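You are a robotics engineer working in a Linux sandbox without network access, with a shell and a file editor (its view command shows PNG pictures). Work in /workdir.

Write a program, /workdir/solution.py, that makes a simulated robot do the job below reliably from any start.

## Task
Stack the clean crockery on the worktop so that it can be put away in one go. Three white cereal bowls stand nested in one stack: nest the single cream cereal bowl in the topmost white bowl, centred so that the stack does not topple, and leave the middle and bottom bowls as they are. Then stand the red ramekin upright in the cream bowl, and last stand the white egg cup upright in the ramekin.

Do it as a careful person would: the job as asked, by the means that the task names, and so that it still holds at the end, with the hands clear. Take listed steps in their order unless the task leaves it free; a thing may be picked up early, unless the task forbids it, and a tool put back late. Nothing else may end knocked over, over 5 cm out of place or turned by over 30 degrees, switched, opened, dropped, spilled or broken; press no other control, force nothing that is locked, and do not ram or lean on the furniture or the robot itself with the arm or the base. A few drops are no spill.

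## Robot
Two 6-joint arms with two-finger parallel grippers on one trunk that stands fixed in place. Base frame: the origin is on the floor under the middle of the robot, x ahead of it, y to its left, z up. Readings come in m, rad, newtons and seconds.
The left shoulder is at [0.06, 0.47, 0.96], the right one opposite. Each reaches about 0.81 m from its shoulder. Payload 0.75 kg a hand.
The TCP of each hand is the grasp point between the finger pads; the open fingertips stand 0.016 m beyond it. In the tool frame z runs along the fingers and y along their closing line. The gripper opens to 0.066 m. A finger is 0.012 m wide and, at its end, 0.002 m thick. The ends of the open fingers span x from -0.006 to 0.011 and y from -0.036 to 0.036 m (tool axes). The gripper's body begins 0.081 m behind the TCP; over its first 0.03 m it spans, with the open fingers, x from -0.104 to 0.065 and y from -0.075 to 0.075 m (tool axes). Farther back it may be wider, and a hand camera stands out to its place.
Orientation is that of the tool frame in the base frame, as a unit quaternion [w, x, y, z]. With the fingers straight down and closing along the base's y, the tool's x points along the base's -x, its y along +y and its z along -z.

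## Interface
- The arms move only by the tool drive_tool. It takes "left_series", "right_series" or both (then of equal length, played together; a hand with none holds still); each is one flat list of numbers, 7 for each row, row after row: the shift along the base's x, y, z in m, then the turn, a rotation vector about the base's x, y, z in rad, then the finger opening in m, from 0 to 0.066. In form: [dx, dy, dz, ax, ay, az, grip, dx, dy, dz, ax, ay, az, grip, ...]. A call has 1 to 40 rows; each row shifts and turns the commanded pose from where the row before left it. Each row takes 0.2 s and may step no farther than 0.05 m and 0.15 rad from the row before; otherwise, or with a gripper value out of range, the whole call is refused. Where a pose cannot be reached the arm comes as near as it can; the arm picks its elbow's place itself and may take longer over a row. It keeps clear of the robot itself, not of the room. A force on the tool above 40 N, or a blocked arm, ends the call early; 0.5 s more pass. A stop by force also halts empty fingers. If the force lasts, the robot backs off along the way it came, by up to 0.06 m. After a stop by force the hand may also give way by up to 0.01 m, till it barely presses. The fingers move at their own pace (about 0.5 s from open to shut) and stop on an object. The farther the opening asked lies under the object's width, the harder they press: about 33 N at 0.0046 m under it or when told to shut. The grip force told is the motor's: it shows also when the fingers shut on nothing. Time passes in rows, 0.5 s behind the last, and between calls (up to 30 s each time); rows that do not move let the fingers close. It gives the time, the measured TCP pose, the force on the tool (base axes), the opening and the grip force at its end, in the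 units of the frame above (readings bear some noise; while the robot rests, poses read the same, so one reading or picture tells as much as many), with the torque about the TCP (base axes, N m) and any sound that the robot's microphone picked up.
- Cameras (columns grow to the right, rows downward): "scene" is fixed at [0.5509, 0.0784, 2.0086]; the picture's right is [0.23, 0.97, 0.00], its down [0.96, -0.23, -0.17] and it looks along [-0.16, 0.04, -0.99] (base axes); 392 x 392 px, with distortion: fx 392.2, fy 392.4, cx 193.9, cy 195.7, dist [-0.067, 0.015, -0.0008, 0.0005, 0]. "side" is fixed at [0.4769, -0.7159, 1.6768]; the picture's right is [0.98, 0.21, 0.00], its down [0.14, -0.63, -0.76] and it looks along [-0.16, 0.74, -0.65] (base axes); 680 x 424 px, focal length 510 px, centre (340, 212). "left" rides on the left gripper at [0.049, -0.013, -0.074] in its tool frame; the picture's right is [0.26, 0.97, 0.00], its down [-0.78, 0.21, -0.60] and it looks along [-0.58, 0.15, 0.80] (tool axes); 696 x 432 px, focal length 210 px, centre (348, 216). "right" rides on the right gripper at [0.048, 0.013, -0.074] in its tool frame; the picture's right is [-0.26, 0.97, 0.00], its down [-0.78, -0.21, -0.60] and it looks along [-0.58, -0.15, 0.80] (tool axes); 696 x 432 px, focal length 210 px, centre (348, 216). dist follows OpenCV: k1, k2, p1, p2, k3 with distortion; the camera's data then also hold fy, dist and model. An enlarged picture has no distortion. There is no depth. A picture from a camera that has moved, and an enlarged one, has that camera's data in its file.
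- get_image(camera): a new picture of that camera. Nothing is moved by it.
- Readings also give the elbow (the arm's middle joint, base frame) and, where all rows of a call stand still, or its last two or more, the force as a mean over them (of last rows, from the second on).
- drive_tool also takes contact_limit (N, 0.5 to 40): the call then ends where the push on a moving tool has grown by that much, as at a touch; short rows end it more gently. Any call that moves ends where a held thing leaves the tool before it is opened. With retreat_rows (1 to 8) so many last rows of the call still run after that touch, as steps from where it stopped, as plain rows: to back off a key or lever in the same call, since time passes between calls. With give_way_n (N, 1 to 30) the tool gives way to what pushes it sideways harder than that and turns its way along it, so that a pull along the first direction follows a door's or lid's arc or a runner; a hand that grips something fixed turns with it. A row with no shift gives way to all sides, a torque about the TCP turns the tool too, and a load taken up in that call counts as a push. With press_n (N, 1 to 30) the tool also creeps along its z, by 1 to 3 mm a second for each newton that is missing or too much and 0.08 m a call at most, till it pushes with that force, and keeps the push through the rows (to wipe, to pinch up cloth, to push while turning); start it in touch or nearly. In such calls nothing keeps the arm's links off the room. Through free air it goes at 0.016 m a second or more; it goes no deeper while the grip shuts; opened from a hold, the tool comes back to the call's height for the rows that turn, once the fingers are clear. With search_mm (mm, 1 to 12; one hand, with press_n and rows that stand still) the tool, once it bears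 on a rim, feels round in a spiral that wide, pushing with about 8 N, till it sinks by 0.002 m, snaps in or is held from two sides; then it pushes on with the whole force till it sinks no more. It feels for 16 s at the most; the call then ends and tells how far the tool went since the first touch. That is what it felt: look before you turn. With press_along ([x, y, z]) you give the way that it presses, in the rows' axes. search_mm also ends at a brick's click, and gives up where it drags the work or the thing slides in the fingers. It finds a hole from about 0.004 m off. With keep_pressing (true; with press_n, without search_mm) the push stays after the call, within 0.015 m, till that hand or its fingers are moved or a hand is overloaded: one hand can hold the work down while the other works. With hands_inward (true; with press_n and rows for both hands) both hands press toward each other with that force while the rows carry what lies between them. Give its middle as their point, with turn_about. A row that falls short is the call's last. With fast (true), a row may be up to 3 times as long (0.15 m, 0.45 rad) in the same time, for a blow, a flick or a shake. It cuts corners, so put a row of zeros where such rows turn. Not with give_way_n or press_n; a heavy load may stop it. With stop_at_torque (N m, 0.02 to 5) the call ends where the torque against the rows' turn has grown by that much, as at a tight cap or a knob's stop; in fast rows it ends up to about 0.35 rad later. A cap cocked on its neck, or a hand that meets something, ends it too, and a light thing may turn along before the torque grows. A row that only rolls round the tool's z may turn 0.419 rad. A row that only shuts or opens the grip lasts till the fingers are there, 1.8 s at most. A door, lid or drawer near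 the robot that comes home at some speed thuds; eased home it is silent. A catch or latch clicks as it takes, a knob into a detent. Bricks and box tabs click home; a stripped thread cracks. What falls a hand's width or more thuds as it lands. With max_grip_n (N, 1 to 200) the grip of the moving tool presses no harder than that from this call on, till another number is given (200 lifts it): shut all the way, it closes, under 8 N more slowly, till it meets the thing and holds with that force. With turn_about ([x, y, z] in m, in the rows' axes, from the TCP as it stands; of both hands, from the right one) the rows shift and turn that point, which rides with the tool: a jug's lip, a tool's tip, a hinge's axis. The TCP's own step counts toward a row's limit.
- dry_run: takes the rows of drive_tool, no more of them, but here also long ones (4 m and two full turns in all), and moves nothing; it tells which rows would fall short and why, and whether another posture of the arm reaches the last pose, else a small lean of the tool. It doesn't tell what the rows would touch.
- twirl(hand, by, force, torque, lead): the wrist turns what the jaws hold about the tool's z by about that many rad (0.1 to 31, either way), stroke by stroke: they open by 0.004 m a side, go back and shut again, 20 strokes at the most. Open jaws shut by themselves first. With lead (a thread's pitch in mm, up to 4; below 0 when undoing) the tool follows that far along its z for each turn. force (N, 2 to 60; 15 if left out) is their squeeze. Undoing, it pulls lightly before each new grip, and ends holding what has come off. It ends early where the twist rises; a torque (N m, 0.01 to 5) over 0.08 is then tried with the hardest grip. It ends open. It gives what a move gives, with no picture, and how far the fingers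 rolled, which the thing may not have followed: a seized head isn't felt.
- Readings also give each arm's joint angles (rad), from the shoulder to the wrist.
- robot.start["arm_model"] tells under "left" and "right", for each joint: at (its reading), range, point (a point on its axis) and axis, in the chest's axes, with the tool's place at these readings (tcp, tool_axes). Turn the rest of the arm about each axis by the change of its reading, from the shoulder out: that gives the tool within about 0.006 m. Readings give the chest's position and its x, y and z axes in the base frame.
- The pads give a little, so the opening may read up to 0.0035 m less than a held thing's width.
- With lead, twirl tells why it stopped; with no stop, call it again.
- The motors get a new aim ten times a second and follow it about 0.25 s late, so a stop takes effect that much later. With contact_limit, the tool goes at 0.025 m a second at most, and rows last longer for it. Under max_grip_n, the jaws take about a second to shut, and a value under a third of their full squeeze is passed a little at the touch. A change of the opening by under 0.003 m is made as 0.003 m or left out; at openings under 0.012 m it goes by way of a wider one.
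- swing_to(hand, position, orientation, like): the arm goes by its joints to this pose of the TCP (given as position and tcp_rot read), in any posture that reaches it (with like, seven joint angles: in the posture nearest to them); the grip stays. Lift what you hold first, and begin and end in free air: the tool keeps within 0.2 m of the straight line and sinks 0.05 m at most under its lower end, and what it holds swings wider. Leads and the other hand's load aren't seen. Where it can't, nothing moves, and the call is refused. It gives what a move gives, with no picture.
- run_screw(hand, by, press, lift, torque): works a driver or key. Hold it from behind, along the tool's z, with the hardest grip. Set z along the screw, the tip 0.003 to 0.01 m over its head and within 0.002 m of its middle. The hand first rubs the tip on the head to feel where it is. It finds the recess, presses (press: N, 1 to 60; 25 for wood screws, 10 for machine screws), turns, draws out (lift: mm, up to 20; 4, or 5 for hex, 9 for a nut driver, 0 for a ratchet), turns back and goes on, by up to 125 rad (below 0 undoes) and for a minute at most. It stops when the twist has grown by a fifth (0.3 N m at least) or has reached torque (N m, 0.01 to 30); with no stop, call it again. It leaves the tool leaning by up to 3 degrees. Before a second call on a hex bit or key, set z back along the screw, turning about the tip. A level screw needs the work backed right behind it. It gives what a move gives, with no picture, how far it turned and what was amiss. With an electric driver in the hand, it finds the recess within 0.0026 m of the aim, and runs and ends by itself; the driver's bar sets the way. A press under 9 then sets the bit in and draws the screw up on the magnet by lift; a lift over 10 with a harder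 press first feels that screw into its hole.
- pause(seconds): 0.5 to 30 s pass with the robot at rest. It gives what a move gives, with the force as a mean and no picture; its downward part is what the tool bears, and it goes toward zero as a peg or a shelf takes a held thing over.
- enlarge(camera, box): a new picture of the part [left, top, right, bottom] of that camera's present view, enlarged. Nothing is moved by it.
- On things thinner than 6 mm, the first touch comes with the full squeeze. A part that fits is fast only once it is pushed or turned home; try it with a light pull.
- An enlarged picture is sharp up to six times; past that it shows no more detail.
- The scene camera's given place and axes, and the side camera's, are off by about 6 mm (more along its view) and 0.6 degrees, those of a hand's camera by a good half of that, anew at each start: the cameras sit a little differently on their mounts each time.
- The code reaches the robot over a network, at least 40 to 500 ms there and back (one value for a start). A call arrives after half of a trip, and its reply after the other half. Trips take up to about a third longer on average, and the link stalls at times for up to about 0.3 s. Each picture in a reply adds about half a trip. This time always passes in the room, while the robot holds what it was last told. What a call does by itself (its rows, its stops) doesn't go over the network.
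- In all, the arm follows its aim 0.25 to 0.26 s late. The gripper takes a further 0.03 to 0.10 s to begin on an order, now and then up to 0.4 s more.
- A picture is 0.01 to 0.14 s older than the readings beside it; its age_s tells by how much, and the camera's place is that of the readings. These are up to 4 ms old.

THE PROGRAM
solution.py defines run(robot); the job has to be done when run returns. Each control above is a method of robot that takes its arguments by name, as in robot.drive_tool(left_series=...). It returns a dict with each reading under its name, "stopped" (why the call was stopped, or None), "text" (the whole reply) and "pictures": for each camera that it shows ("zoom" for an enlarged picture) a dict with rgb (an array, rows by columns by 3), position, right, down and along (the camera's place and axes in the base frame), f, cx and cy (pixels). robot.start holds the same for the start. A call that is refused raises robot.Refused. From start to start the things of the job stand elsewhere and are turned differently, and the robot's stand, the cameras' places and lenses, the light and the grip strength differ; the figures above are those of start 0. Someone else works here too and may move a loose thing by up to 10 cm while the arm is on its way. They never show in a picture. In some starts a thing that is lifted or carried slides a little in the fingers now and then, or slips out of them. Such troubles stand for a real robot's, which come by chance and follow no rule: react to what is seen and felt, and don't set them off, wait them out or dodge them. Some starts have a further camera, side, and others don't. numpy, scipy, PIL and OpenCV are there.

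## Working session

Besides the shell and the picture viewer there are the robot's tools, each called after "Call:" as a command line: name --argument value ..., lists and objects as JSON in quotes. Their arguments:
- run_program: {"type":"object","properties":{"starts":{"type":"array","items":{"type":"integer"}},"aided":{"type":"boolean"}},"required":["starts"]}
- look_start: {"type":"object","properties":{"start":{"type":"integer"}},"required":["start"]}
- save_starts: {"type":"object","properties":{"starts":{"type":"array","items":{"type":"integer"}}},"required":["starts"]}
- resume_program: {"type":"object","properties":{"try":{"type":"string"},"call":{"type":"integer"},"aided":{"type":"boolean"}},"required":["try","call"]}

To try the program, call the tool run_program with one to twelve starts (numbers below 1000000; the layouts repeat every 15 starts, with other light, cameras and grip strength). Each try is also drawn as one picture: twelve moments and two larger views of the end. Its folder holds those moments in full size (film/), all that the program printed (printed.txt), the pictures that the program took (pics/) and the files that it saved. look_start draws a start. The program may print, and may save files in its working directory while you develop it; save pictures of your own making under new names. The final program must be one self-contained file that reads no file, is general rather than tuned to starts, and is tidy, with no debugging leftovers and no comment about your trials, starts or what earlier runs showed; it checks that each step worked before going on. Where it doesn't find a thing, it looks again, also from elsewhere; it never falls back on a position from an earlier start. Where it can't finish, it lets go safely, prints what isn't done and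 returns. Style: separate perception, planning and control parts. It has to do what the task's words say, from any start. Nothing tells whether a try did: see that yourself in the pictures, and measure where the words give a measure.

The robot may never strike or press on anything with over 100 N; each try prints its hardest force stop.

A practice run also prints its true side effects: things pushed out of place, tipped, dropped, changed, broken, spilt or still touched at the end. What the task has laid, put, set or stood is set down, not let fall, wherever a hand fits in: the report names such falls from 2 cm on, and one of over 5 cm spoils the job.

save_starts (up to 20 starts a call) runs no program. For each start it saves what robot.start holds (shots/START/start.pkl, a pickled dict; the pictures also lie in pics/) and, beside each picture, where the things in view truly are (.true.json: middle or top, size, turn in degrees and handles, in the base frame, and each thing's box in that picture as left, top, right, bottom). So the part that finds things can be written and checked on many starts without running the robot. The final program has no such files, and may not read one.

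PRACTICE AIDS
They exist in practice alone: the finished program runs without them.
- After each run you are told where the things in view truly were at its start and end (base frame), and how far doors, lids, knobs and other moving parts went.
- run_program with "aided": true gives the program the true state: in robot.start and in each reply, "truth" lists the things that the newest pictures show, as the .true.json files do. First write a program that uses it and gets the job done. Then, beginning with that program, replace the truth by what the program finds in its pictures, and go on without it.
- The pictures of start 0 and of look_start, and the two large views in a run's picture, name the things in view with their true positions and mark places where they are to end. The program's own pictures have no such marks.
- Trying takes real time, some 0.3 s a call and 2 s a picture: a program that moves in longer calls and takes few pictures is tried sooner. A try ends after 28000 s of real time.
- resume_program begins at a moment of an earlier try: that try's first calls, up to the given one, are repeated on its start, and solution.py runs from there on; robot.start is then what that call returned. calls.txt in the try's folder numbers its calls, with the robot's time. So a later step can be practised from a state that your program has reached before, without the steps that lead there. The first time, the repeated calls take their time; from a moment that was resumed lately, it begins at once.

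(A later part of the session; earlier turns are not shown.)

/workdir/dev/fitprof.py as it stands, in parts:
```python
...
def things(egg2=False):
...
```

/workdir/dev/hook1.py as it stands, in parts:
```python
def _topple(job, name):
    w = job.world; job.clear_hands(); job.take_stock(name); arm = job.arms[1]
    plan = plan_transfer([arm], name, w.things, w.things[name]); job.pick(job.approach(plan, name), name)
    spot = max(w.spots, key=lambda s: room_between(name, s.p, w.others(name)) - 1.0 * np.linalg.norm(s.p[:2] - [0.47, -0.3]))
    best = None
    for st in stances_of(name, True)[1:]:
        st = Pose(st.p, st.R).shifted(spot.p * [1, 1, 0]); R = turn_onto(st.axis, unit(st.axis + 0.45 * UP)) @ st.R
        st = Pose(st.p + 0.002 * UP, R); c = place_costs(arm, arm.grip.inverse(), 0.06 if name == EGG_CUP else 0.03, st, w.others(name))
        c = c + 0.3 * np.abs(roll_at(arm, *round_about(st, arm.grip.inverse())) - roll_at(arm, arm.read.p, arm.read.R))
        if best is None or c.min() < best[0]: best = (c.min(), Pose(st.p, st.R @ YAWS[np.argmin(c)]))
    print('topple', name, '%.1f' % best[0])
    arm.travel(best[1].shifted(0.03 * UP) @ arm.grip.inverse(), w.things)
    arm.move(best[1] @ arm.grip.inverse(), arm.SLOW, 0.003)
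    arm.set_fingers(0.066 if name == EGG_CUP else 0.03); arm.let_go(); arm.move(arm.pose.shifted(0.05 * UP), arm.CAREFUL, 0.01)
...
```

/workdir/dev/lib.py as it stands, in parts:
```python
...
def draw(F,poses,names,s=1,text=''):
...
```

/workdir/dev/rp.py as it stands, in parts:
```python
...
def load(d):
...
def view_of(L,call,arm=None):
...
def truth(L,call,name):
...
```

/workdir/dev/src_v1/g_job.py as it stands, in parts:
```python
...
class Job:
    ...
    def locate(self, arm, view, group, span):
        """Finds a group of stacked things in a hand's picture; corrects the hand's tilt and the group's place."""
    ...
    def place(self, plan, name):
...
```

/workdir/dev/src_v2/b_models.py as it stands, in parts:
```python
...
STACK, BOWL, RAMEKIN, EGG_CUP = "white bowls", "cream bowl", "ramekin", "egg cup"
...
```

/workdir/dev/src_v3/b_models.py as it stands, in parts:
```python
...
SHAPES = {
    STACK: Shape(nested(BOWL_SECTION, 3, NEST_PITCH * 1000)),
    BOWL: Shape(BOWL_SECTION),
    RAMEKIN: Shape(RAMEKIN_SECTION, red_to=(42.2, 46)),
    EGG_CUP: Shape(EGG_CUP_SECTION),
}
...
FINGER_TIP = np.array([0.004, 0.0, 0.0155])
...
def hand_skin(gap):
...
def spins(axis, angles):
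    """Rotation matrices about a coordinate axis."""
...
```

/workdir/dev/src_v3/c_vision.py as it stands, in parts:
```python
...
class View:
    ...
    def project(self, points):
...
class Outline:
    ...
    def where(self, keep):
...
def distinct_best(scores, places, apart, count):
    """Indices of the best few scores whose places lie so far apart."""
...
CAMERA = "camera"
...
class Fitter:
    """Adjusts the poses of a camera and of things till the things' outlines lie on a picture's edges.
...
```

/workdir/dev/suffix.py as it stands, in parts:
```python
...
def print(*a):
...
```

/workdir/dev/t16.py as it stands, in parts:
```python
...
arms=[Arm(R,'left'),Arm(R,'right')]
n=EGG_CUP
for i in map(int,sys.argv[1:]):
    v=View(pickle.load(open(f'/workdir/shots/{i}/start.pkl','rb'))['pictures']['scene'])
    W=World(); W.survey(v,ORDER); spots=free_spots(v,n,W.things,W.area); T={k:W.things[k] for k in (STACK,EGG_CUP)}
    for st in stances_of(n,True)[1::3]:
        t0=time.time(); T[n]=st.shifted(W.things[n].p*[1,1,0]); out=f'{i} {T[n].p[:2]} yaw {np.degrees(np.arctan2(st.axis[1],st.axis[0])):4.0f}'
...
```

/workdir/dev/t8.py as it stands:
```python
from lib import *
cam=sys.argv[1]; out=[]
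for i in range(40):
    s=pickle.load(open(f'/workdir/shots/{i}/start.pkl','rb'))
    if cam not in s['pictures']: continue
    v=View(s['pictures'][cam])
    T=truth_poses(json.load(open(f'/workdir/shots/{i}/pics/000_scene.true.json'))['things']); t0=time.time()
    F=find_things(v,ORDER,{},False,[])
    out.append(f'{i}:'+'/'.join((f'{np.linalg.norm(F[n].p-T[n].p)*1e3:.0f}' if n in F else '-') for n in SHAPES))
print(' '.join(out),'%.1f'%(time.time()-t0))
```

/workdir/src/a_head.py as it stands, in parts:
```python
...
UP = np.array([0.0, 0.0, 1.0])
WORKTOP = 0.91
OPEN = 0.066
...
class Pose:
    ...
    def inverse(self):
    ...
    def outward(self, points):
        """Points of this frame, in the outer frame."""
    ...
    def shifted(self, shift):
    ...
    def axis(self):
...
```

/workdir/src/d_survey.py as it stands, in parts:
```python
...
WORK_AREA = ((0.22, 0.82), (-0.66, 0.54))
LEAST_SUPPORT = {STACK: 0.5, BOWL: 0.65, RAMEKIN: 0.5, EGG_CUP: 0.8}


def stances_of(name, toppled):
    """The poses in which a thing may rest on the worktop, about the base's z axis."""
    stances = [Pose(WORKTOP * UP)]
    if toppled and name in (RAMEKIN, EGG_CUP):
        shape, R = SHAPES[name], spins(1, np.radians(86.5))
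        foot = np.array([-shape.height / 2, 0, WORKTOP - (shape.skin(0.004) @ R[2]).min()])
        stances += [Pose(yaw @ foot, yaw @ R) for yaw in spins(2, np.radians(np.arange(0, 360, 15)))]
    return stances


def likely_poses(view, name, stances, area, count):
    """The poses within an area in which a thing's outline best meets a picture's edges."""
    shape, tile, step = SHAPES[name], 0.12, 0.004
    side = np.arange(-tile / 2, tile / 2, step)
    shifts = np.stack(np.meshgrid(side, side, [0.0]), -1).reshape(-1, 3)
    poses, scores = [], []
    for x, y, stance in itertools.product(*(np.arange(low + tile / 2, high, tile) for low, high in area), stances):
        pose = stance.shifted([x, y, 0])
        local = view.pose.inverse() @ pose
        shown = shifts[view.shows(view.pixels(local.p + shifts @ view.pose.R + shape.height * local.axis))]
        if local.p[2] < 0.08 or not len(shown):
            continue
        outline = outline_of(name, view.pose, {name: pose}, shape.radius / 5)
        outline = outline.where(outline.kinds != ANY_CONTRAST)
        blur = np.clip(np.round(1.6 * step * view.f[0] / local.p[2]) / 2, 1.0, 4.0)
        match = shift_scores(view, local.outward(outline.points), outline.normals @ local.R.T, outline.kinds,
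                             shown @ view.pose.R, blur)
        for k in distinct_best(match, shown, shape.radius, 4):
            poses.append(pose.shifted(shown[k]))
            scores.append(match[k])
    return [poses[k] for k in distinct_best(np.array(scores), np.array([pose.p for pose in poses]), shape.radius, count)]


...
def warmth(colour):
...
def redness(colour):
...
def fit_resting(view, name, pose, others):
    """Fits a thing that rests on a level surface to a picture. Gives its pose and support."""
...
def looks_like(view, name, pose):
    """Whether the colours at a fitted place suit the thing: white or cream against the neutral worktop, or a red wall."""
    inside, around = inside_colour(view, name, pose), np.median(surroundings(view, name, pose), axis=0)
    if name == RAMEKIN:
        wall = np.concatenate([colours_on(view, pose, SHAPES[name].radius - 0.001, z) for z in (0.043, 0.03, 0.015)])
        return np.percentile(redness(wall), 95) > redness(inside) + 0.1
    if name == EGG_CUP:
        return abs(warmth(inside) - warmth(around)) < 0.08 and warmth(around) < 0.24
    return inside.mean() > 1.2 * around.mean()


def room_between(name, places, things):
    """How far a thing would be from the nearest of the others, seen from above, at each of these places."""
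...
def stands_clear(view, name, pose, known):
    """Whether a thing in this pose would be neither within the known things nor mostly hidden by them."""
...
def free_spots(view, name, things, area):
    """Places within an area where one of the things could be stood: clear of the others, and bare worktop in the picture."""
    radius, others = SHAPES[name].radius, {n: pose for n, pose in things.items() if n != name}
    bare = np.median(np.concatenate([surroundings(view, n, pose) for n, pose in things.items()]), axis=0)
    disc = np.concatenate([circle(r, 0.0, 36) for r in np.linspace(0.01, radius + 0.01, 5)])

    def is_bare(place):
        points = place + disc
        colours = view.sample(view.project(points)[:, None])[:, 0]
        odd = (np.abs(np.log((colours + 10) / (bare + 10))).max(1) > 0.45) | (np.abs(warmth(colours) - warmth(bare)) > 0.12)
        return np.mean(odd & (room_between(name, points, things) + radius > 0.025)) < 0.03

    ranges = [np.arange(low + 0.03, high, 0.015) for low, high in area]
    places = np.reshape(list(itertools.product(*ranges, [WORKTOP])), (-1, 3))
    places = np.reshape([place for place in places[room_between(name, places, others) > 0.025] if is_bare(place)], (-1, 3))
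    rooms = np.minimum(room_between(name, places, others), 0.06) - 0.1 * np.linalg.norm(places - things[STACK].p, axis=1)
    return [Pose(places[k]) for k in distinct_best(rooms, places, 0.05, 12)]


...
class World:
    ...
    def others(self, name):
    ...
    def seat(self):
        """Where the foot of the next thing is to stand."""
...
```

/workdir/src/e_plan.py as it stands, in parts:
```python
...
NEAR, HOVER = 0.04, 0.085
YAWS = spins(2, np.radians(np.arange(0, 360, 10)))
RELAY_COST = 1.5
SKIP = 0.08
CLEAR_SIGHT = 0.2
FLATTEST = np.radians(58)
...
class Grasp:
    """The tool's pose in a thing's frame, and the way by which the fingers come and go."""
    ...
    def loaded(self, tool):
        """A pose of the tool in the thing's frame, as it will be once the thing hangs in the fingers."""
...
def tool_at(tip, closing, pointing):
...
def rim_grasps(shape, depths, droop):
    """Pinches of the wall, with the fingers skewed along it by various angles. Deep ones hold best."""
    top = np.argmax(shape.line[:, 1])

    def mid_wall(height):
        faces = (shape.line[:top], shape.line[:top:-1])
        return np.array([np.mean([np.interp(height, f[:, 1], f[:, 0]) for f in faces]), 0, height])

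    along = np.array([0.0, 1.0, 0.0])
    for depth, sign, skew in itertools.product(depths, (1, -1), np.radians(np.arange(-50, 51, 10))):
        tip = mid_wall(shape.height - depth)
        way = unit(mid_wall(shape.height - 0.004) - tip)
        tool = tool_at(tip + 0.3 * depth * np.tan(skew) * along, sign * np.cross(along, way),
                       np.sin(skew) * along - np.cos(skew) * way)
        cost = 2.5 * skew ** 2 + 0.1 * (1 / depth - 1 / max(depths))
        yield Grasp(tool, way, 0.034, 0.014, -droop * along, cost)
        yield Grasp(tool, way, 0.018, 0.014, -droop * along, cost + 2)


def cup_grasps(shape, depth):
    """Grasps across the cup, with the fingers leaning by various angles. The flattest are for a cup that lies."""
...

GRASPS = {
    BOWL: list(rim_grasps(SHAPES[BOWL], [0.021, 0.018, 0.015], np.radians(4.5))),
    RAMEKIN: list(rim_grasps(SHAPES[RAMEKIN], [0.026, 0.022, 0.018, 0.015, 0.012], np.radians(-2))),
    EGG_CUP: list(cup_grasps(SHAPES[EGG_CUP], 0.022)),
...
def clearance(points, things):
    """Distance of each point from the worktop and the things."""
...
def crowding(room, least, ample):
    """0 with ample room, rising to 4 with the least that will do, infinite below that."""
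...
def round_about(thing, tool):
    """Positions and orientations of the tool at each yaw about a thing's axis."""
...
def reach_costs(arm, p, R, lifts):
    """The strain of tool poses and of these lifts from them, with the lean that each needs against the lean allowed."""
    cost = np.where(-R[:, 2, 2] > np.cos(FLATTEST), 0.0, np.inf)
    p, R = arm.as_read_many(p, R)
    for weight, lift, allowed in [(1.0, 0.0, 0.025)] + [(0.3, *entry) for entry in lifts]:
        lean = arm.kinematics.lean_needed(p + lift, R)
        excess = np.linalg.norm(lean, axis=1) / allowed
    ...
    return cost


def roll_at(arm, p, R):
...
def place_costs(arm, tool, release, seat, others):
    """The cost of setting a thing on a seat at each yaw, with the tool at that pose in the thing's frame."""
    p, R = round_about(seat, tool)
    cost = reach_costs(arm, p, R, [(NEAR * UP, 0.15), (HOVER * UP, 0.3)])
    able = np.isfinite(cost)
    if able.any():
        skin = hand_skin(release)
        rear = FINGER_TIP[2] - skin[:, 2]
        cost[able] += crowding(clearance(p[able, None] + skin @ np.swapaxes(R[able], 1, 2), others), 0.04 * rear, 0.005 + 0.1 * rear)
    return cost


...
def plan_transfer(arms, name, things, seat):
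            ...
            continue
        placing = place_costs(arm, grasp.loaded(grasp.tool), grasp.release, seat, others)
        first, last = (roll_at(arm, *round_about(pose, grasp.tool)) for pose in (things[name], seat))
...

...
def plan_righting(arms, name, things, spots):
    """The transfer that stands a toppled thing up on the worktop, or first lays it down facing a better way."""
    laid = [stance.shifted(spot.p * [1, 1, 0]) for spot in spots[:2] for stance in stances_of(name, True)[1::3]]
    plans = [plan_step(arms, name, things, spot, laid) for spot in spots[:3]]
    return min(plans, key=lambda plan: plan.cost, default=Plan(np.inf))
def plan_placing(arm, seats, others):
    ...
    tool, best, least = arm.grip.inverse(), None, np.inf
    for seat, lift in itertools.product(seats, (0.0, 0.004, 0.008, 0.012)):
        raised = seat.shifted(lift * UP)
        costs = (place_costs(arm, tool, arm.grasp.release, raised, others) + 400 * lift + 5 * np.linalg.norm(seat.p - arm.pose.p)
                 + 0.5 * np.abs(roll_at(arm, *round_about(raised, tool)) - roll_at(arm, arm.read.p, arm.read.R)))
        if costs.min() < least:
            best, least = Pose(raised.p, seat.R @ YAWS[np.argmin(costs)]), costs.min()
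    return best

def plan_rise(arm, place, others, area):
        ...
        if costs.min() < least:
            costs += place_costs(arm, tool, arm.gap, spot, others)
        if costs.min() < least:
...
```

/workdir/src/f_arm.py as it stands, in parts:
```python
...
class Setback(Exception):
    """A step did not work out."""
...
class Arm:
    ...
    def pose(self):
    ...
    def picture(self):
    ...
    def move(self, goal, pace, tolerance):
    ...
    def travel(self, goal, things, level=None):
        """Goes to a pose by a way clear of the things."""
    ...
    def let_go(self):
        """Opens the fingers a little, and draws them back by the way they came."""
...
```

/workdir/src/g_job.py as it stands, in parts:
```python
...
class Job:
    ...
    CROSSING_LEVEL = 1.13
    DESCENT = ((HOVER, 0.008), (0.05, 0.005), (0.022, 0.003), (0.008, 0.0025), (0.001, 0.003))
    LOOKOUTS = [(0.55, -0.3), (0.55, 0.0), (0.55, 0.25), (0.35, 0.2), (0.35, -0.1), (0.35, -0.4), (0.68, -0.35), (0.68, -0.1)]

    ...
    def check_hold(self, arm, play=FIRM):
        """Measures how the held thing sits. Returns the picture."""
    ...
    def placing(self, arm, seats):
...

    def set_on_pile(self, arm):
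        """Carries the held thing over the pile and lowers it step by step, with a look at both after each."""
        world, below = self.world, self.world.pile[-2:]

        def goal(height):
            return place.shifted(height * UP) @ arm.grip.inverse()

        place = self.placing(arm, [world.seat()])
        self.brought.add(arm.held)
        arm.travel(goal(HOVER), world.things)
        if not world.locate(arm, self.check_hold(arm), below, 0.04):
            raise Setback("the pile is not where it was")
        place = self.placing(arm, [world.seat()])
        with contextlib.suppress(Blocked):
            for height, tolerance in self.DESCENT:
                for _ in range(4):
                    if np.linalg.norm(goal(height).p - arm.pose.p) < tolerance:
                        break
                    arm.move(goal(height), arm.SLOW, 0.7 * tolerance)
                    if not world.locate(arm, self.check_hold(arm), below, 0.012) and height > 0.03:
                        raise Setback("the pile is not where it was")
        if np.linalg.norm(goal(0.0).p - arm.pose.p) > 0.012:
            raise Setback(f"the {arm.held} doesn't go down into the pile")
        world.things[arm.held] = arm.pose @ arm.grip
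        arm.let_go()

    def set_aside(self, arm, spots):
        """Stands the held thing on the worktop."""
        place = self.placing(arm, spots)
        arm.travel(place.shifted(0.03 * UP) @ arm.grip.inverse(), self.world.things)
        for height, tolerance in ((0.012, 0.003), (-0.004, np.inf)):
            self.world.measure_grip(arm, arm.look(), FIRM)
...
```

```bash
cd /workdir; python3 - <<'E'
def sub(f, a, b):
    s = open(f).read(); assert s.count(a) == 1, (f, a, s.count(a)); open(f, 'w').write(s.replace(a, b))
f='src/e_plan.py'
sub(f, 'RELAY_COST = 1.5\n', 'LIFTS = np.array([0.0, 0.004, 0.008])\nRELAY_COST = 1.0\n')
sub(f, 'cost = 2.5 * skew ** 2 + 0.1 * (1 / depth - 1 / max(depths))', 'cost = 3 * skew ** 2 + (0.019 / depth) ** 6')
sub(f, '[0.026, 0.022, 0.018, 0.015, 0.012]', '[0.026, 0.022, 0.018, 0.015]')
sub(f, '''    """The cost of setting a thing on a seat at each yaw, with the tool at that pose in the thing's frame."""
    p, R = round_about(seat, tool)
    cost = reach_costs(arm, p, R, [(NEAR * UP, 0.15), (HOVER * UP, 0.3)])
    able = np.isfinite(cost)
    if able.any():
        skin = hand_skin(release)
        rear = FINGER_TIP[2] - skin[:, 2]
        cost[able] += crowding(clearance(p[able, None] + skin @ np.swapaxes(R[able], 1, 2), others), 0.04 * rear, 0.005 + 0.1 * rear)
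    return cost
''', '''    """The cost of letting a thing go over a seat at each lift and yaw, with the tool at that pose in the thing's frame."""
    p, R = round_about(seat, tool)
    cost = np.add.outer(350 * LIFTS, reach_costs(arm, p, R, [(NEAR * UP, 0.15), (HOVER * UP, 0.3)]))
    able = np.isfinite(cost[0])
    if able.any():
        skin = hand_skin(release)
        rear = FINGER_TIP[2] - skin[:, 2]
        room = clearance(p[able, None] + skin @ np.swapaxes(R[able], 1, 2), others)
        cost[:, able] += crowding(np.add.outer(LIFTS, room), 0.04 * rear, 0.005 + 0.1 * rear)
    return cost
''')
sub(f, 'placing = place_costs(arm, grasp.loaded(grasp.tool), grasp.release, seat, others)', 'placing = place_costs(arm, grasp.loaded(grasp.tool), grasp.release, seat, others).min(0)')
sub(f, '''    for seat, lift in itertools.product(seats, (0.0, 0.004, 0.008, 0.012)):
        raised = seat.shifted(lift * UP)
        costs = (place_costs(arm, tool, arm.grasp.release, raised, others) + 400 * lift + 5 * np.linalg.norm(seat.p - arm.pose.p)
                 + 0.5 * np.abs(roll_at(arm, *round_about(raised, tool)) - roll_at(arm, arm.read.p, arm.read.R)))
        if costs.min() < least:
            best, least = Pose(raised.p, seat.R @ YAWS[np.argmin(costs)]), costs.min()
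''', '''    for seat in seats:
        costs = (place_costs(arm, tool, arm.grasp.release, seat, others) + 5 * np.linalg.norm(seat.p - arm.pose.p)
                 + 0.5 * np.abs(roll_at(arm, *round_about(seat, tool)) - roll_at(arm, arm.read.p, arm.read.R)))
        if costs.min() < least:
            lift, yaw = np.unravel_index(np.argmin(costs), costs.shape)
            best, least = Pose(seat.p + LIFTS[lift] * UP, seat.R @ YAWS[yaw]), costs.min()
''')
sub(f, 'costs += place_costs(arm, tool, arm.gap, spot, others)', 'costs += place_costs(arm, tool, arm.gap, spot, others)[0]')
f='src/d_survey.py'
sub(f, 'np.linspace(0.01, radius + 0.01, 5)', 'np.linspace(0.01, max(radius, 0.045), 5)')
sub(f, 'np.arange(low + 0.03, high, 0.015)', 'np.arange(low + 0.015, high, 0.015)')
sub(f, '''    """Places within an area where one of the things could be stood: clear of the others, and bare worktop in the picture."""''', '''    """Places within an area where one of the things could be stood: clear of the others, and bare worktop in the picture.
    Those that both arms reach best come first."""''')
sub(f, '''    rooms = np.minimum(room_between(name, places, others), 0.06) - 0.1 * np.linalg.norm(places - things[STACK].p, axis=1)
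    return [Pose(places[k]) for k in distinct_best(rooms, places, 0.05, 12)]''', '''    merits = np.minimum(room_between(name, places, others), 0.06) - 2 * np.hypot(places[:, 0], np.abs(places[:, 1]) + 0.47)
    return [Pose(places[k]) for k in distinct_best(merits, places, 0.05, 12)]''')
sub('dev/hook1.py', "w.others(name))\n        c = c", "w.others(name))[0]\n        c = c")
E
./mk.sh; cd dev; python3 t7.py 0 1 2 3 4 5 6 7 > a.out & python3 t7.py 8 9 10 11 12 13 14 > b.out; wait; cat a.out b.out | sed -E 's/open 34 //; s/rise.*//' | sort -k2,2 -s | awk '$2!="egg" || $6>2.5'
```

```text
0 cream l cost 2.0 d18 skew -0/-1 at +170 span 0.404 0.516 room 45 5 10 3s 
1 cream l cost 1.0 d21 skew -0/-1 at +150 span 0.518 0.453 room 42 44 4 1s RELAY [0.46 0.03]->[0.35 0.02]
1 cream r cost 1.9 d18 skew +0/+1 at -150 span 0.513 0.429 room 45 5 0 0s 
2 cream r cost 4.3 d21 skew -30/+1 at  -97 span 0.551 0.392 room 21 3 10 3s 
3 cream l cost 1.8 d21 skew -20/-1 at +118 span 0.544 0.475 room 40 42 9 3s RELAY [0.62 0.14]->[0.44 0.02]
3 cream r cost 2.7 d18 skew -10/+1 at -119 span 0.533 0.529 room 44 4 0 0s 
4 cream l cost 3.1 d18 skew -10/-1 at -171 span 0.464 0.551 room 44 4 10 1s 
5 cream l cost 3.0 d18 skew -10/-1 at +169 span 0.476 0.549 room 22 4 9 0s 
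6 cream r cost 3.1 d18 skew -10/+1 at -129 span 0.553 0.420 room 14 4 3 0s 
7 cream l cost 2.0 d18 skew +0/-1 at +180 span 0.435 0.511 room 45 5 8 0s 
8 cream l cost 1.9 d18 skew -0/-1 at +170 span 0.442 0.455 room 41 5 7 3s 
9 cream r cost 2.3 d18 skew -10/+1 at -109 span 0.538 0.368 room 44 4 12 0s 
10 cream l cost 0.9 d21 skew -0/-1 at +180 span 0.471 0.492 room 42 44 11 3s RELAY [0.43 0.13]->[0.4  0.04]
10 cream r cost 3.2 d18 skew -10/+1 at -139 span 0.554 0.453 room 20 4 0 0s 
11 cream l cost 5.5 d21 skew -40/-1 at +106 span 0.439 0.551 room 31 2 7 2s 
12 cream l cost 2.3 d18 skew -10/-1 at -171 span 0.433 0.523 room 44 4 9 0s 
13 cream l cost 1.1 d21 skew -0/-1 at +150 span 0.532 0.457 room 42 44 5 1s RELAY [0.52 0.06]->[0.37 0.02]
13 cream r cost 1.9 d18 skew +0/+1 at -150 span 0.521 0.432 room 37 5 0 0s 
14 cream l cost 0.9 d21 skew -0/-1 at +180 span 0.512 0.463 room 42 44 12 3s RELAY [0.51 0.14]->[0.37 0.05]
14 cream r cost 2.8 d18 skew -0/+1 at -160 span 0.555 0.437 room 30 5 0 0s 
7 egg c r cost 4.6 d17 skew -50/+1 open 66 at  +70 span 0.504 0.506 room 9 7 12 2s 
8 egg c r cost 2.8 d18 skew -45/+1 open 66 at  +30 span 0.437 0.533 room 18 6 12 1s 
11 egg c r cost 2.6 d17 skew -50/-1 open 66 at  +50 span 0.425 0.539 room 24 7 10 0s 
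0 ramek r cost 5.6 d22 skew +20/+1 at +167 span 0.402 0.577 room 18 6 12 12s 
1 ramek r cost 1.1 d22 skew +0/+1 at +150 span 0.320 0.510 room 23 7 5 0s 
2 ramek r cost 2.3 d22 skew -0/+1 at -110 span 0.446 0.514 room 23 7 10 0s 
3 ramek r cost 6.1 d26 skew -30/+1 at -174 span 0.428 0.546 room 17 -0 9 6s 
4 ramek r cost 1.4 d22 skew -0/+1 at +160 span 0.325 0.530 room 23 7 12 0s 
5 ramek r cost 4.2 d22 skew +20/+1 at +147 span 0.323 0.559 room 21 6 11 5s 
6 ramek r cost 1.3 d22 skew +10/+1 at +148 span 0.324 0.489 room 22 6 1 0s 
7 ramek r cost 6.1 d26 skew -30/+1 at -154 span 0.428 0.547 room 17 -0 8 6s 
8 ramek r cost 6.6 d26 skew -30/+1 at -174 span 0.462 0.559 room 17 -0 10 11s 
9 ramek r cost 1.4 d22 skew +0/+1 at -140 span 0.295 0.447 room 23 7 10 0s 
10 ramek r cost 1.4 d22 skew +0/+1 at +180 span 0.354 0.519 room 23 7 12 0s 
11 ramek r cost 7.3 d26 skew -40/-1 at +151 span 0.356 0.553 room 16 -0 8 6s 
12 ramek r cost 3.9 d22 skew +20/+1 at +147 span 0.330 0.553 room 21 6 9 4s 
13 ramek r cost 1.4 d22 skew -0/+1 at -130 span 0.343 0.494 room 23 7 6 0s 
14 ramek r cost 2.9 d18 skew -10/+1 at  -89 span 0.380 0.478 room 26 6 12 0s 
```

```bash
cd /workdir; python3 - <<'E'
def sub(f, a, b):
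    s = open(f).read(); assert s.count(a) == 1, (f, a, s.count(a)); open(f, 'w').write(s.replace(a, b))
f='src/e_plan.py'
sub(f, 'RELAY_COST = 1.0\n', 'RELAY_COST = 1.5\n')
sub(f, 'cost = 3 * skew ** 2 + (0.019 / depth) ** 6', 'cost = 3 * skew ** 2 + depths[depth]')
sub(f, 'Deep ones hold best.', 'depths gives a cost for each depth: deep ones hold best.')
sub(f, '[0.026, 0.022, 0.018, 0.015]', '{0.026: 0.0, 0.022: 0.7, 0.018: 1.8, 0.015: 4.0}')
sub(f, '[0.021, 0.018, 0.015]', '{0.021: 0.0, 0.018: 0.8, 0.015: 4.0}')
sub(f, '''        room = clearance(p[able, None] + skin @ np.swapaxes(R[able], 1, 2), others)
        cost[:, able] += crowding(np.add.outer(LIFTS, room), 0.04 * rear, 0.005 + 0.1 * rear)
''', '''        points = p[able, None] + skin @ np.swapaxes(R[able], 1, 2) + LIFTS[:, None, None, None] * UP
        cost[:, able] += crowding(clearance(points, others), 0.04 * rear, 0.005 + 0.1 * rear)
''')
f='src/g_job.py'
s=open(f).read(); a=s.index('    def set_on_pile'); b=s.index('    def set_aside')
s=s[:a]+'''    def set_on_pile(self, arm):
        """Carries the held thing over the pile and sets it in."""
        world = self.world
        self.brought.add(arm.held)
        arm.travel(self.placing(arm, [world.seat()]).shifted(HOVER * UP) @ arm.grip.inverse(), world.things)
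        if not world.locate(arm, self.check_hold(arm), world.pile[-2:], 0.04):
            raise Setback("the pile is not where it was")
        self.lower(arm, self.placing(arm, [world.seat()]))
        world.things[arm.held] = arm.pose @ arm.grip
        arm.let_go()

    def lower(self, arm, place):
        """Lowers the held thing to its place in ever smaller steps, with a look at it and the pile after each.
        It goes on down only as far as it is centred, and ends there or where the pile bears it."""
        world, blocks = self.world, 0
        for _ in range(14):
            offset = (arm.pose @ arm.grip).p - place.p
            height, centred = offset[2], np.linalg.norm(offset[:2]) < 0.0025 + 0.12 * max(offset[2], 0)
            if (centred and height < 0.003) or blocks > (0 if height < 0.01 else 1):
                break
            lower = max(0.5 * height - 0.002 if centred else 0.85 * height, 0)
            try:
                arm.move(place.shifted(lower * UP) @ arm.grip.inverse(), arm.SLOW, np.inf)
            except Blocked:
                blocks += 1
            if not world.locate(arm, self.check_hold(arm), world.pile[-2:], 0.012) and lower > 0.03:
                raise Setback("the pile is not where it was")
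        if np.linalg.norm((arm.pose @ arm.grip).p - place.p) > 0.012:
            raise Setback(f"the {arm.held} doesn't go down into the pile")

'''+s[b:]
s=s.replace("    DESCENT = ((HOVER, 0.008), (0.05, 0.005), (0.022, 0.003), (0.008, 0.0025), (0.001, 0.003))\n","")
open(f,'w').write(s)
E
./mk.sh; cd dev; python3 t7.py 0 1 2 3 4 5 6 7 > a.out & python3 t7.py 8 9 10 11 12 13 14 > b.out; wait; cat a.out b.out | sed -E 's/open 34 //; s/rise.*//' | sort -k2,2 -s | awk '$2!="egg" && ($5>2.9 || /RELAY/)'
```

```text
1 cream r cost 3.5 d18 skew +10/+1 at -171 span 0.565 0.421 room 29 4 4 0s 
2 cream r cost 3.8 d18 skew -30/+1 at  -97 span 0.553 0.393 room 24 2 10 3s 
3 cream l cost 1.2 d21 skew -20/-1 at +118 span 0.544 0.475 room 40 42 9 3s RELAY [0.62 0.14]->[0.44 0.02]
10 cream l cost 0.4 d21 skew -0/-1 at +180 span 0.471 0.492 room 42 44 11 3s RELAY [0.43 0.13]->[0.4  0.04]
11 cream l cost 5.4 d18 skew -40/-1 at  +96 span 0.440 0.553 room 35 5 7 2s 
13 cream l cost 0.6 d21 skew -0/-1 at +150 span 0.532 0.457 room 42 44 5 2s RELAY [0.52 0.06]->[0.37 0.02]
14 cream l cost 0.4 d21 skew -0/-1 at +180 span 0.512 0.463 room 42 44 12 3s RELAY [0.51 0.14]->[0.37 0.05]
0 ramek r cost 6.2 d18 skew +20/+1 at +157 span 0.406 0.576 room 20 5 12 15s 
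3 ramek r cost 6.8 d18 skew +20/+1 at +137 span 0.350 0.581 room 25 5 9 9s 
5 ramek r cost 4.9 d18 skew +20/+1 at +147 span 0.324 0.558 room 25 5 11 8s 
7 ramek r cost 6.7 d18 skew +20/+1 at +157 span 0.349 0.581 room 25 5 8 9s 
8 ramek r cost 8.3 d18 skew +30/+1 at +146 span 0.317 0.567 room 24 6 10 15s 
11 ramek r cost 11.0 d18 skew +30/+1 at +136 span 0.399 0.593 room 24 6 8 8s 
12 ramek r cost 4.5 d22 skew +10/+1 at +158 span 0.358 0.577 room 22 6 9 6s 
14 ramek r cost 3.3 d18 skew -10/+1 at  -89 span 0.380 0.478 room 26 6 12 1s 
```

```bash
cd /workdir/dev; cat > t23.py <<'E'
from rp import *
np.set_printoptions(precision=0)
d=sys.argv[1]; n={'e':EGG_CUP,'r':RAMEKIN}[sys.argv[2]]
C,L=load('/workdir/runs/'+d); S=[c for c in C if c[0]=='survey' and c[6][1]][:int(sys.argv[3])]; ims=[]
for kind,i,call,st,things,pile,a in S:
    v=view_of(L,call); v.pose=Pose(st[0],st[1]); v.hidden=st[2]; W=world(things,pile); K={k:p for k,p in W.things.items() if k not in a[0]}
    t=truth(L,call,n); t0=time.time()
    P=likely_poses(v,n,stances_of(n,True),WORK_AREA,10 if n==EGG_CUP else 4); R=[]
    for p in P:
        q,s=fit_resting(v,n,p,K); c=q.outward(SHAPES[n].height/2*UP)
        R.append((np.linalg.norm(c[:2]-t['centre'][:2]) if t else 9,s,q,looks_like(v,n,q),stands_clear(v,n,q,K)))
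    R.sort(key=lambda r:r[0]); b=R[0]
    print(i,'nearest %.0f mm sup %.2f tilt %.0f yaw %.0f'%(b[0]*1e3,b[1],np.degrees(b[2].tilt),np.degrees(np.arctan2(b[2].axis[1],b[2].axis[0]))),b[3:],'best other %.2f'%max(r[1] for r in R[1:]),'%.0fs'%(time.time()-t0),flush=True)
    F=Fitter(v,{CAMERA:v.pose,n:b[2]},{},{}); im=draw(F,F.beliefs,[n],2,str(i))
    u=np.clip(v.project(np.array(t['centre'])) if t else v.size/2,100,v.size-100).astype(int)*2; ims.append(im[u[1]-170:u[1]+170,u[0]-170:u[0]+170])
cv2.imwrite(f'/workdir/pics/{d}.png',np.concatenate(ims,1))
E
python3 t23.py 012_start12 e 4 > a.out & python3 t23.py 012_start4 e 4 > b.out; wait; cat a.out b.out; cd ..; python3 -c "
import cv2,numpy as np
cv2.imwrite('pics/v.png',np.concatenate([cv2.imread(f'pics/012_start{i}.png') for i in (12,4)]))"; grep -B8 -m1 "no longer before" runs/012_start4/dev.txt | cut -c1-200
```

```text
42 nearest 10 mm sup 0.99 tilt 86 yaw 163 (np.False_, True) best other 0.47 9s
40 nearest 6 mm sup 0.98 tilt 86 yaw -84 (np.True_, True) best other 0.46 9s
   #101 t233 r rows 15 want [188.1 297.2  -9.9] miss [-6.8  1.8  1.5]  [ 389.9 -358.7 1160. ] gap 65.9 f 0 F [0. 0. 7.]  
P40 locate True cream 0.93/29 ramek 0.74/32 fits 9 offset [-0.2 -8.2 -3.3] change [-3.4  1.4 -1.8] twist [2.1 1.3 0.4] 
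P40 survey missing [] {'egg c': [498.0, -292.0, 86]} ['TRUE [ 496. -286.  933.] tilt 87']
   #103 t254 r rows 22 want [ 116.8   14.3 -166.9] miss [-7.4  1.5 -1.9]  [ 499.5 -342.9  991.2] gap 65.9 f 0 F [ 3. -0.  5.]  
P41 locate True egg c 0.97/116 fits 3 offset [ 3.5 -6.   6.5] change [3.7 2.2 9.7] twist [ 2.8  0.9 -0.5] 
>> t254 PICK egg cup right cost 4.6 depth 20 skew -30 RELAY
   #105 t257 r rows 7 want [  2.9  -4.2 -52.6] miss [-0.6  0.5  0.1]  [ 502.6 -346.1  938.5] gap 65.9 f 0 F [ 3. -1.  6.]  
P42 locate False egg c 0.59/74 fits 5 offset [ 3.5 -6.   6.5] change [0. 0. 0.] twist [ 2.8  0.9 -0.5] TRUE [ 496. -286.  933.] tilt 87
>> Setback: the egg cup is no longer before the fingersTraceback (most recent call last):
  File "/workdir/dev/t23.py", line 14, in <module>
    F=Fitter(v,{CAMERA:v.pose,n:b[2]},{},{}); im=draw(F,F.beliefs,[n],2,str(i))
  File "<string>", line 490, in __init__
KeyError: 'camera'
Traceback (most recent call last):
  File "/workdir/dev/t23.py", line 14, in <module>
    F=Fitter(v,{CAMERA:v.pose,n:b[2]},{},{}); im=draw(F,F.beliefs,[n],2,str(i))
  File "<string>", line 490, in __init__
KeyError: 'camera'
[ WARN:0@0.007] global loadsave.cpp:275 findDecoder imread_('pics/012_start12.png'): can't open/read file: check file path/integrity
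[ WARN:0@0.007] global loadsave.cpp:275 findDecoder imread_('pics/012_start4.png'): can't open/read file: check file path/integrity
Traceback (most recent call last):
  File "<string>", line 3, in <module>
    cv2.imwrite('pics/v.png',np.concatenate([cv2.imread(f'pics/012_start{i}.png') for i in (12,4)]))
                             ~~~~~~~~~~~~~~^^^^^^^^^^^^^^^^^^^^^^^^^^^^^^^^^^^^^^^^^^^^^^^^^^^^^^^^
ValueError: zero-dimensional arrays cannot be concatenated
```

View /workdir/pics/v.png

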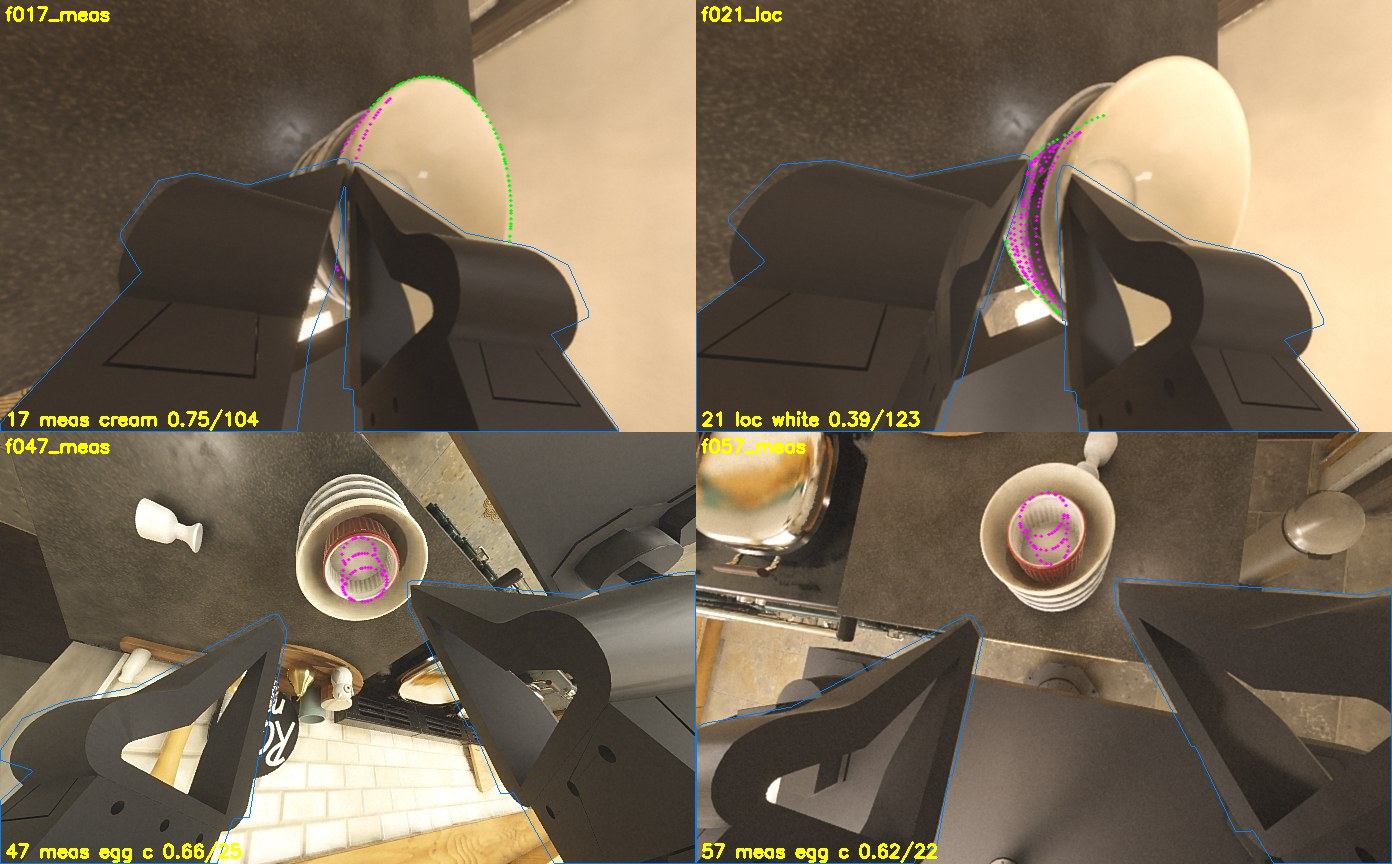

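```bash
cd /workdir/dev; sed -i "s/F=Fitter(v,{CAMERA:v.pose,n:b\[2\]},{},{})/print('   warmth',warmth(inside_colour(v,n,b[2])).round(2),warmth(np.median(surroundings(v,n,b[2]),axis=0)).round(2)); F=Fitter(v,{CAMERA:v.pose,n:b[2]},{},{CAMERA:v.pose})/" t23.py; python3 t23.py 012_start12 e 3 > a.out & python3 t23.py 012_start4 e 3 > b.out; wait; cat a.out b.out;  python3 t23.py 012_start10 r 3; cd ..; python3 -c "
import cv2,numpy as np
a=np.concatenate([cv2.imread(f'pics/012_start{i}.png') for i in (12,10)],1); a=cv2.resize(a,(1392,int(1392*a.shape[0]/a.shape[1])))
b=np.concatenate([cv2.imread(f'runs/012_start4/f04{i}_loc.jpg') for i in (1,2)],1)
cv2.imwrite('pics/v.png',np.concatenate([a,b]))"
```

```text
42 nearest 10 mm sup 0.99 tilt 86 yaw 163 (np.False_, True) best other 0.47 9s
   warmth 0.1 0.21
43 nearest 68 mm sup 0.33 tilt 86 yaw -75 (np.True_, False) best other 0.55 8s
   warmth 0.15 0.18
44 nearest 385 mm sup 0.62 tilt 86 yaw -30 (np.False_, True) best other 0.64 7s
   warmth 0.17 0.43
40 nearest 6 mm sup 0.98 tilt 86 yaw -84 (np.True_, True) best other 0.46 9s
   warmth 0.12 0.18
46 nearest 11 mm sup 0.85 tilt 86 yaw -84 (np.False_, True) best other 0.86 7s
   warmth 0.09 0.18
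47 nearest 335 mm sup 0.52 tilt 86 yaw -57 (np.False_, True) best other 0.64 8s
   warmth 0.38 0.28
68 nearest 5 mm sup 0.45 tilt 86 yaw 14 (np.False_, True) best other 0.40 7s
   warmth 0.52 0.09
69 nearest 433 mm sup 0.57 tilt 86 yaw -60 (np.False_, True) best other 0.63 6s
   warmth 0.39 0.29
73 nearest 2 mm sup 0.16 tilt 0 yaw 0 (np.False_, True) best other 0.52 7s
   warmth 0.52 0.11
```

View /workdir/pics/v.png

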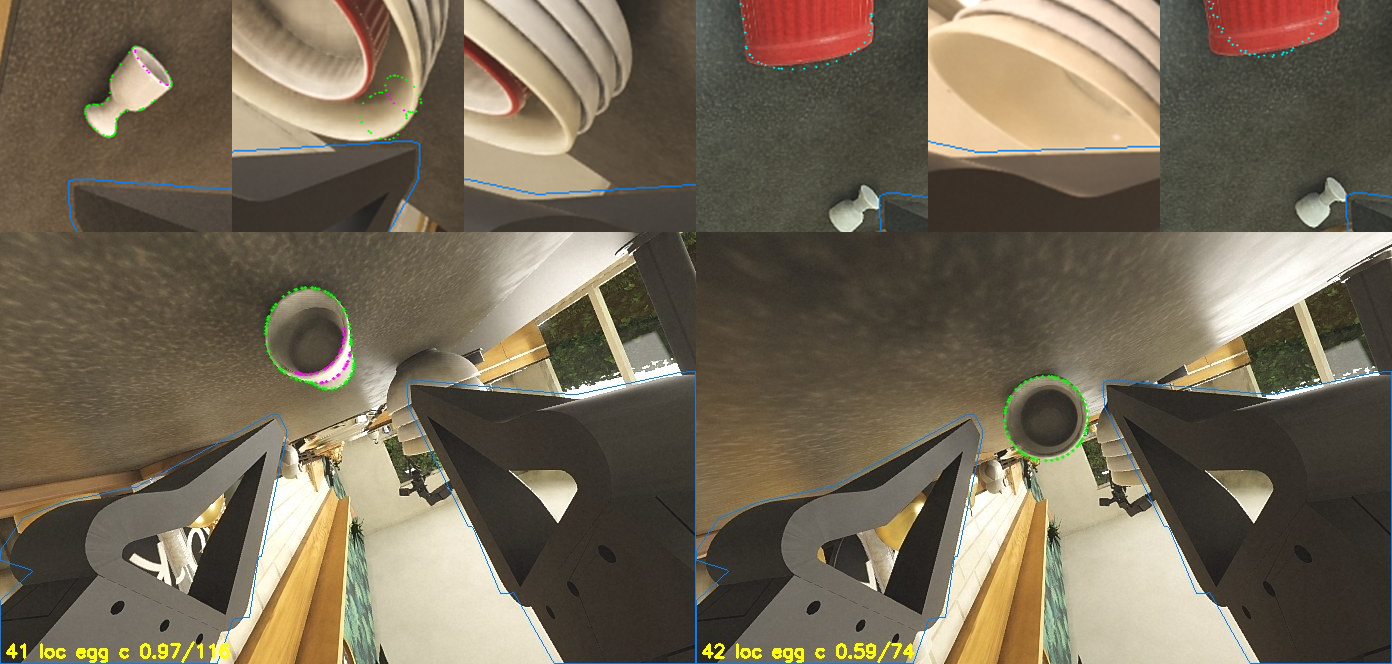

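```bash
cd /workdir; python3 - <<'E'
def sub(f, a, b):
    s = open(f).read(); assert s.count(a) == 1, (f, a, s.count(a)); open(f, 'w').write(s.replace(a, b))
f='src/e_plan.py'
sub(f, '''    cost = np.where(-R[:, 2, 2] > np.cos(FLATTEST), 0.0, np.inf)
''', '''    flatness = np.arccos(np.clip(-R[:, 2, 2], -1, 1)) / FLATTEST
    cost = np.where(flatness < 1, 4 * flatness ** 10, np.inf)
''')
sub(f, '''GRASPS = {''', '''def wheel_grasps(shape, depth):
    """Grasps of a thing that lies on its side, between its foot and its rim."""
    for closing in (UP, -UP):
        pointing = np.array([-1.0, 0.0, 0.0])
        tool = tool_at(np.array([shape.radius - depth, 0, shape.height / 2]), closing, pointing)
        yield Grasp(tool, -pointing, OPEN, 0.064, np.zeros(3), 1.0)


GRASPS = {''')
sub(f, '''    BOWL: list(rim_grasps(SHAPES[BOWL], {0.021: 0.0, 0.018: 0.8, 0.015: 4.0}, np.radians(4.5))),
    RAMEKIN: list(rim_grasps(SHAPES[RAMEKIN], {0.026: 0.0, 0.022: 0.7, 0.018: 1.8, 0.015: 4.0}, np.radians(-2))),
    EGG_CUP: list(cup_grasps(SHAPES[EGG_CUP], 0.022)),
''', '''    BOWL: [*rim_grasps(SHAPES[BOWL], {0.021: 0.0, 0.018: 0.8, 0.015: 4.0}, np.radians(4.5))],
    RAMEKIN: [*rim_grasps(SHAPES[RAMEKIN], {0.026: 0.0, 0.022: 0.7, 0.018: 1.8, 0.015: 4.0}, np.radians(-2)),
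              *wheel_grasps(SHAPES[RAMEKIN], 0.026)],
    EGG_CUP: [*cup_grasps(SHAPES[EGG_CUP], 0.022)],
''')
sub(f, '''    laid = [stance.shifted(spot.p * [1, 1, 0]) for spot in spots[:2] for stance in stances_of(name, True)[1::3]]
''', '''    laid = [stance.shifted(spot.p * [1, 1, 0]) for spot in spots[:2] for stance in lying_stances(name, LYING, 45)]
''')
f='src/d_survey.py'
s=open(f).read(); a=s.index('def stances_of'); b=s.index('def likely_poses')
s=s[:a]+'''def lying_stances(name, tilt, step):
    """The poses of a thing that rests on the worktop at a tilt, every so many degrees round the base's z axis."""
    shape, R = SHAPES[name], spins(1, np.radians(tilt))
    foot = np.array([-shape.height / 2, 0, WORKTOP - (shape.skin(0.004) @ R[2]).min()])
    return [Pose(yaw @ foot, yaw @ R) for yaw in spins(2, np.radians(np.arange(0, 360, step)))]


def stances_of(name, toppled):
    """The poses in which a thing may rest on the worktop. The ramekin may also balance on the edge of its foot."""
    tilts = {RAMEKIN: (LYING, 70), EGG_CUP: (LYING,)}.get(name, ()) if toppled else ()
    return [Pose(WORKTOP * UP)] + [stance for tilt in tilts for stance in lying_stances(name, tilt, 15)]


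'''+s[b:]
open(f,'w').write(s)
sub(f, 'EGG_CUP: 0.8}\n', 'EGG_CUP: 0.8}\nLYING = 86.5\n')
sub(f, 'redness(inside) + 0.1', 'redness(inside if pose.tilt < 1 else around) + 0.1')
sub(f, 'return abs(warmth(inside) - warmth(around)) < 0.08 and', 'return -0.16 < warmth(inside) - warmth(around) < 0.08 and')
f='dev/hook1.py'
sub(f, 'for st in stances_of(name, True)[1:]:', 'for st in lying_stances(name, LYING, 15):')
E
./mk.sh; cd dev; (python3 t8.py scene; python3 t8.py side) > t8b.out & python3 t23.py 012_start10 r 3; python3 t23.py 012_start12 e 1; wait; diff <(tr ' ' '\n' < t8.out) <(tr ' ' '\n' < t8b.out); sed -i 's/n=EGG_CUP/n={"e":EGG_CUP,"r":RAMEKIN}[sys.argv.pop(1)]; tilt=float(sys.argv.pop(1))/; s/stances_of(n,True)\[1::3\]/lying_stances(n,tilt,45)/; s/(STACK,EGG_CUP)/(STACK,RAMEKIN,EGG_CUP) if k!=RAMEKIN or n==RAMEKIN/' t16.py; python3 t16.py r 70 10 > a.out & python3 t16.py r 86.5 5 > b.out; wait; cat a.out b.out
```

```text
68 nearest 5 mm sup 0.45 tilt 86 yaw 14 (np.True_, True) best other 0.48 13s
   warmth 0.52 0.09
69 nearest 433 mm sup 0.57 tilt 86 yaw -60 (np.False_, True) best other 0.55 12s
   warmth 0.39 0.29
73 nearest 2 mm sup 0.16 tilt 0 yaw 0 (np.False_, True) best other 0.52 13s
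   warmth 0.52 0.11
42 nearest 10 mm sup 0.99 tilt 86 yaw 163 (np.True_, True) best other 0.47 9s
   warmth 0.1 0.21
41c41
< 2.3
---
> 2.6
82c82
< 2.7
---
> 2.8
10 [ 0.37 -0.35] yaw    0 | r cost 9.2 lean 0 to [ 0.51 -0.04] tilt 86 | l cost 2.8 lean -40 to [ 0.5  -0.02] tilt 0 39s
10 [ 0.37 -0.37] yaw   45 | r cost 9.0 lean 0 to [ 0.51 -0.04] tilt 86 | l cost 2.8 lean -40 to [ 0.5  -0.02] tilt 0 36s
10 [ 0.39 -0.37] yaw   90 | r cost 7.5 lean -40 to [ 0.54 -0.07] tilt 0 22s
10 [ 0.41 -0.37] yaw  135 | r cost 5.3 lean -40 to [ 0.54 -0.07] tilt 0 24s
10 [ 0.41 -0.35] yaw  180 | r cost 5.0 lean -40 to [ 0.54 -0.07] tilt 0 24s
10 [ 0.41 -0.33] yaw -135 | r cost 5.0 lean -40 to [ 0.54 -0.07] tilt 0 25s
10 [ 0.39 -0.33] yaw  -90 | r cost 5.4 lean -40 to [ 0.54 -0.07] tilt 0 25s
10 [ 0.37 -0.33] yaw  -45 | r cost 8.9 lean -40 to [ 0.54 -0.07] tilt 0 24s
5 [ 0.31 -0.25] yaw    0 | r cost 4.0 lean 0 to [ 0.37 -0.19] tilt 86 | r cost 2.8 lean -40 to [ 0.35 -0.18] tilt 0 33s
5 [ 0.32 -0.27] yaw   45 | r cost 3.2 lean 0 to [ 0.37 -0.19] tilt 86 | r cost 2.8 lean -40 to [ 0.35 -0.18] tilt 0 29s
5 [ 0.34 -0.27] yaw   90 | r cost 2.9 lean 0 to [ 0.37 -0.19] tilt 86 | r cost 2.8 lean -40 to [ 0.35 -0.18] tilt 0 17s
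5 [ 0.35 -0.27] yaw  135 | r cost 2.8 lean 0 to [ 0.37 -0.19] tilt 86 | r cost 2.8 lean -40 to [ 0.35 -0.18] tilt 0 17s
5 [ 0.36 -0.25] yaw  180 | r cost 2.9 lean -40 to [ 0.35 -0.18] tilt 0 9s
5 [ 0.35 -0.23] yaw -135 | r cost 3.1 lean -50 to [ 0.37 -0.19] tilt 86 | r cost 2.8 lean -40 to [ 0.35 -0.18] tilt 0 17s
5 [ 0.34 -0.23] yaw  -90 | r cost 3.0 lean -40 to [ 0.35 -0.18] tilt 0 9s
5 [ 0.32 -0.23] yaw  -45 | r cost 6.2 lean -40 to [ 0.35 -0.18] tilt 0 23s
```

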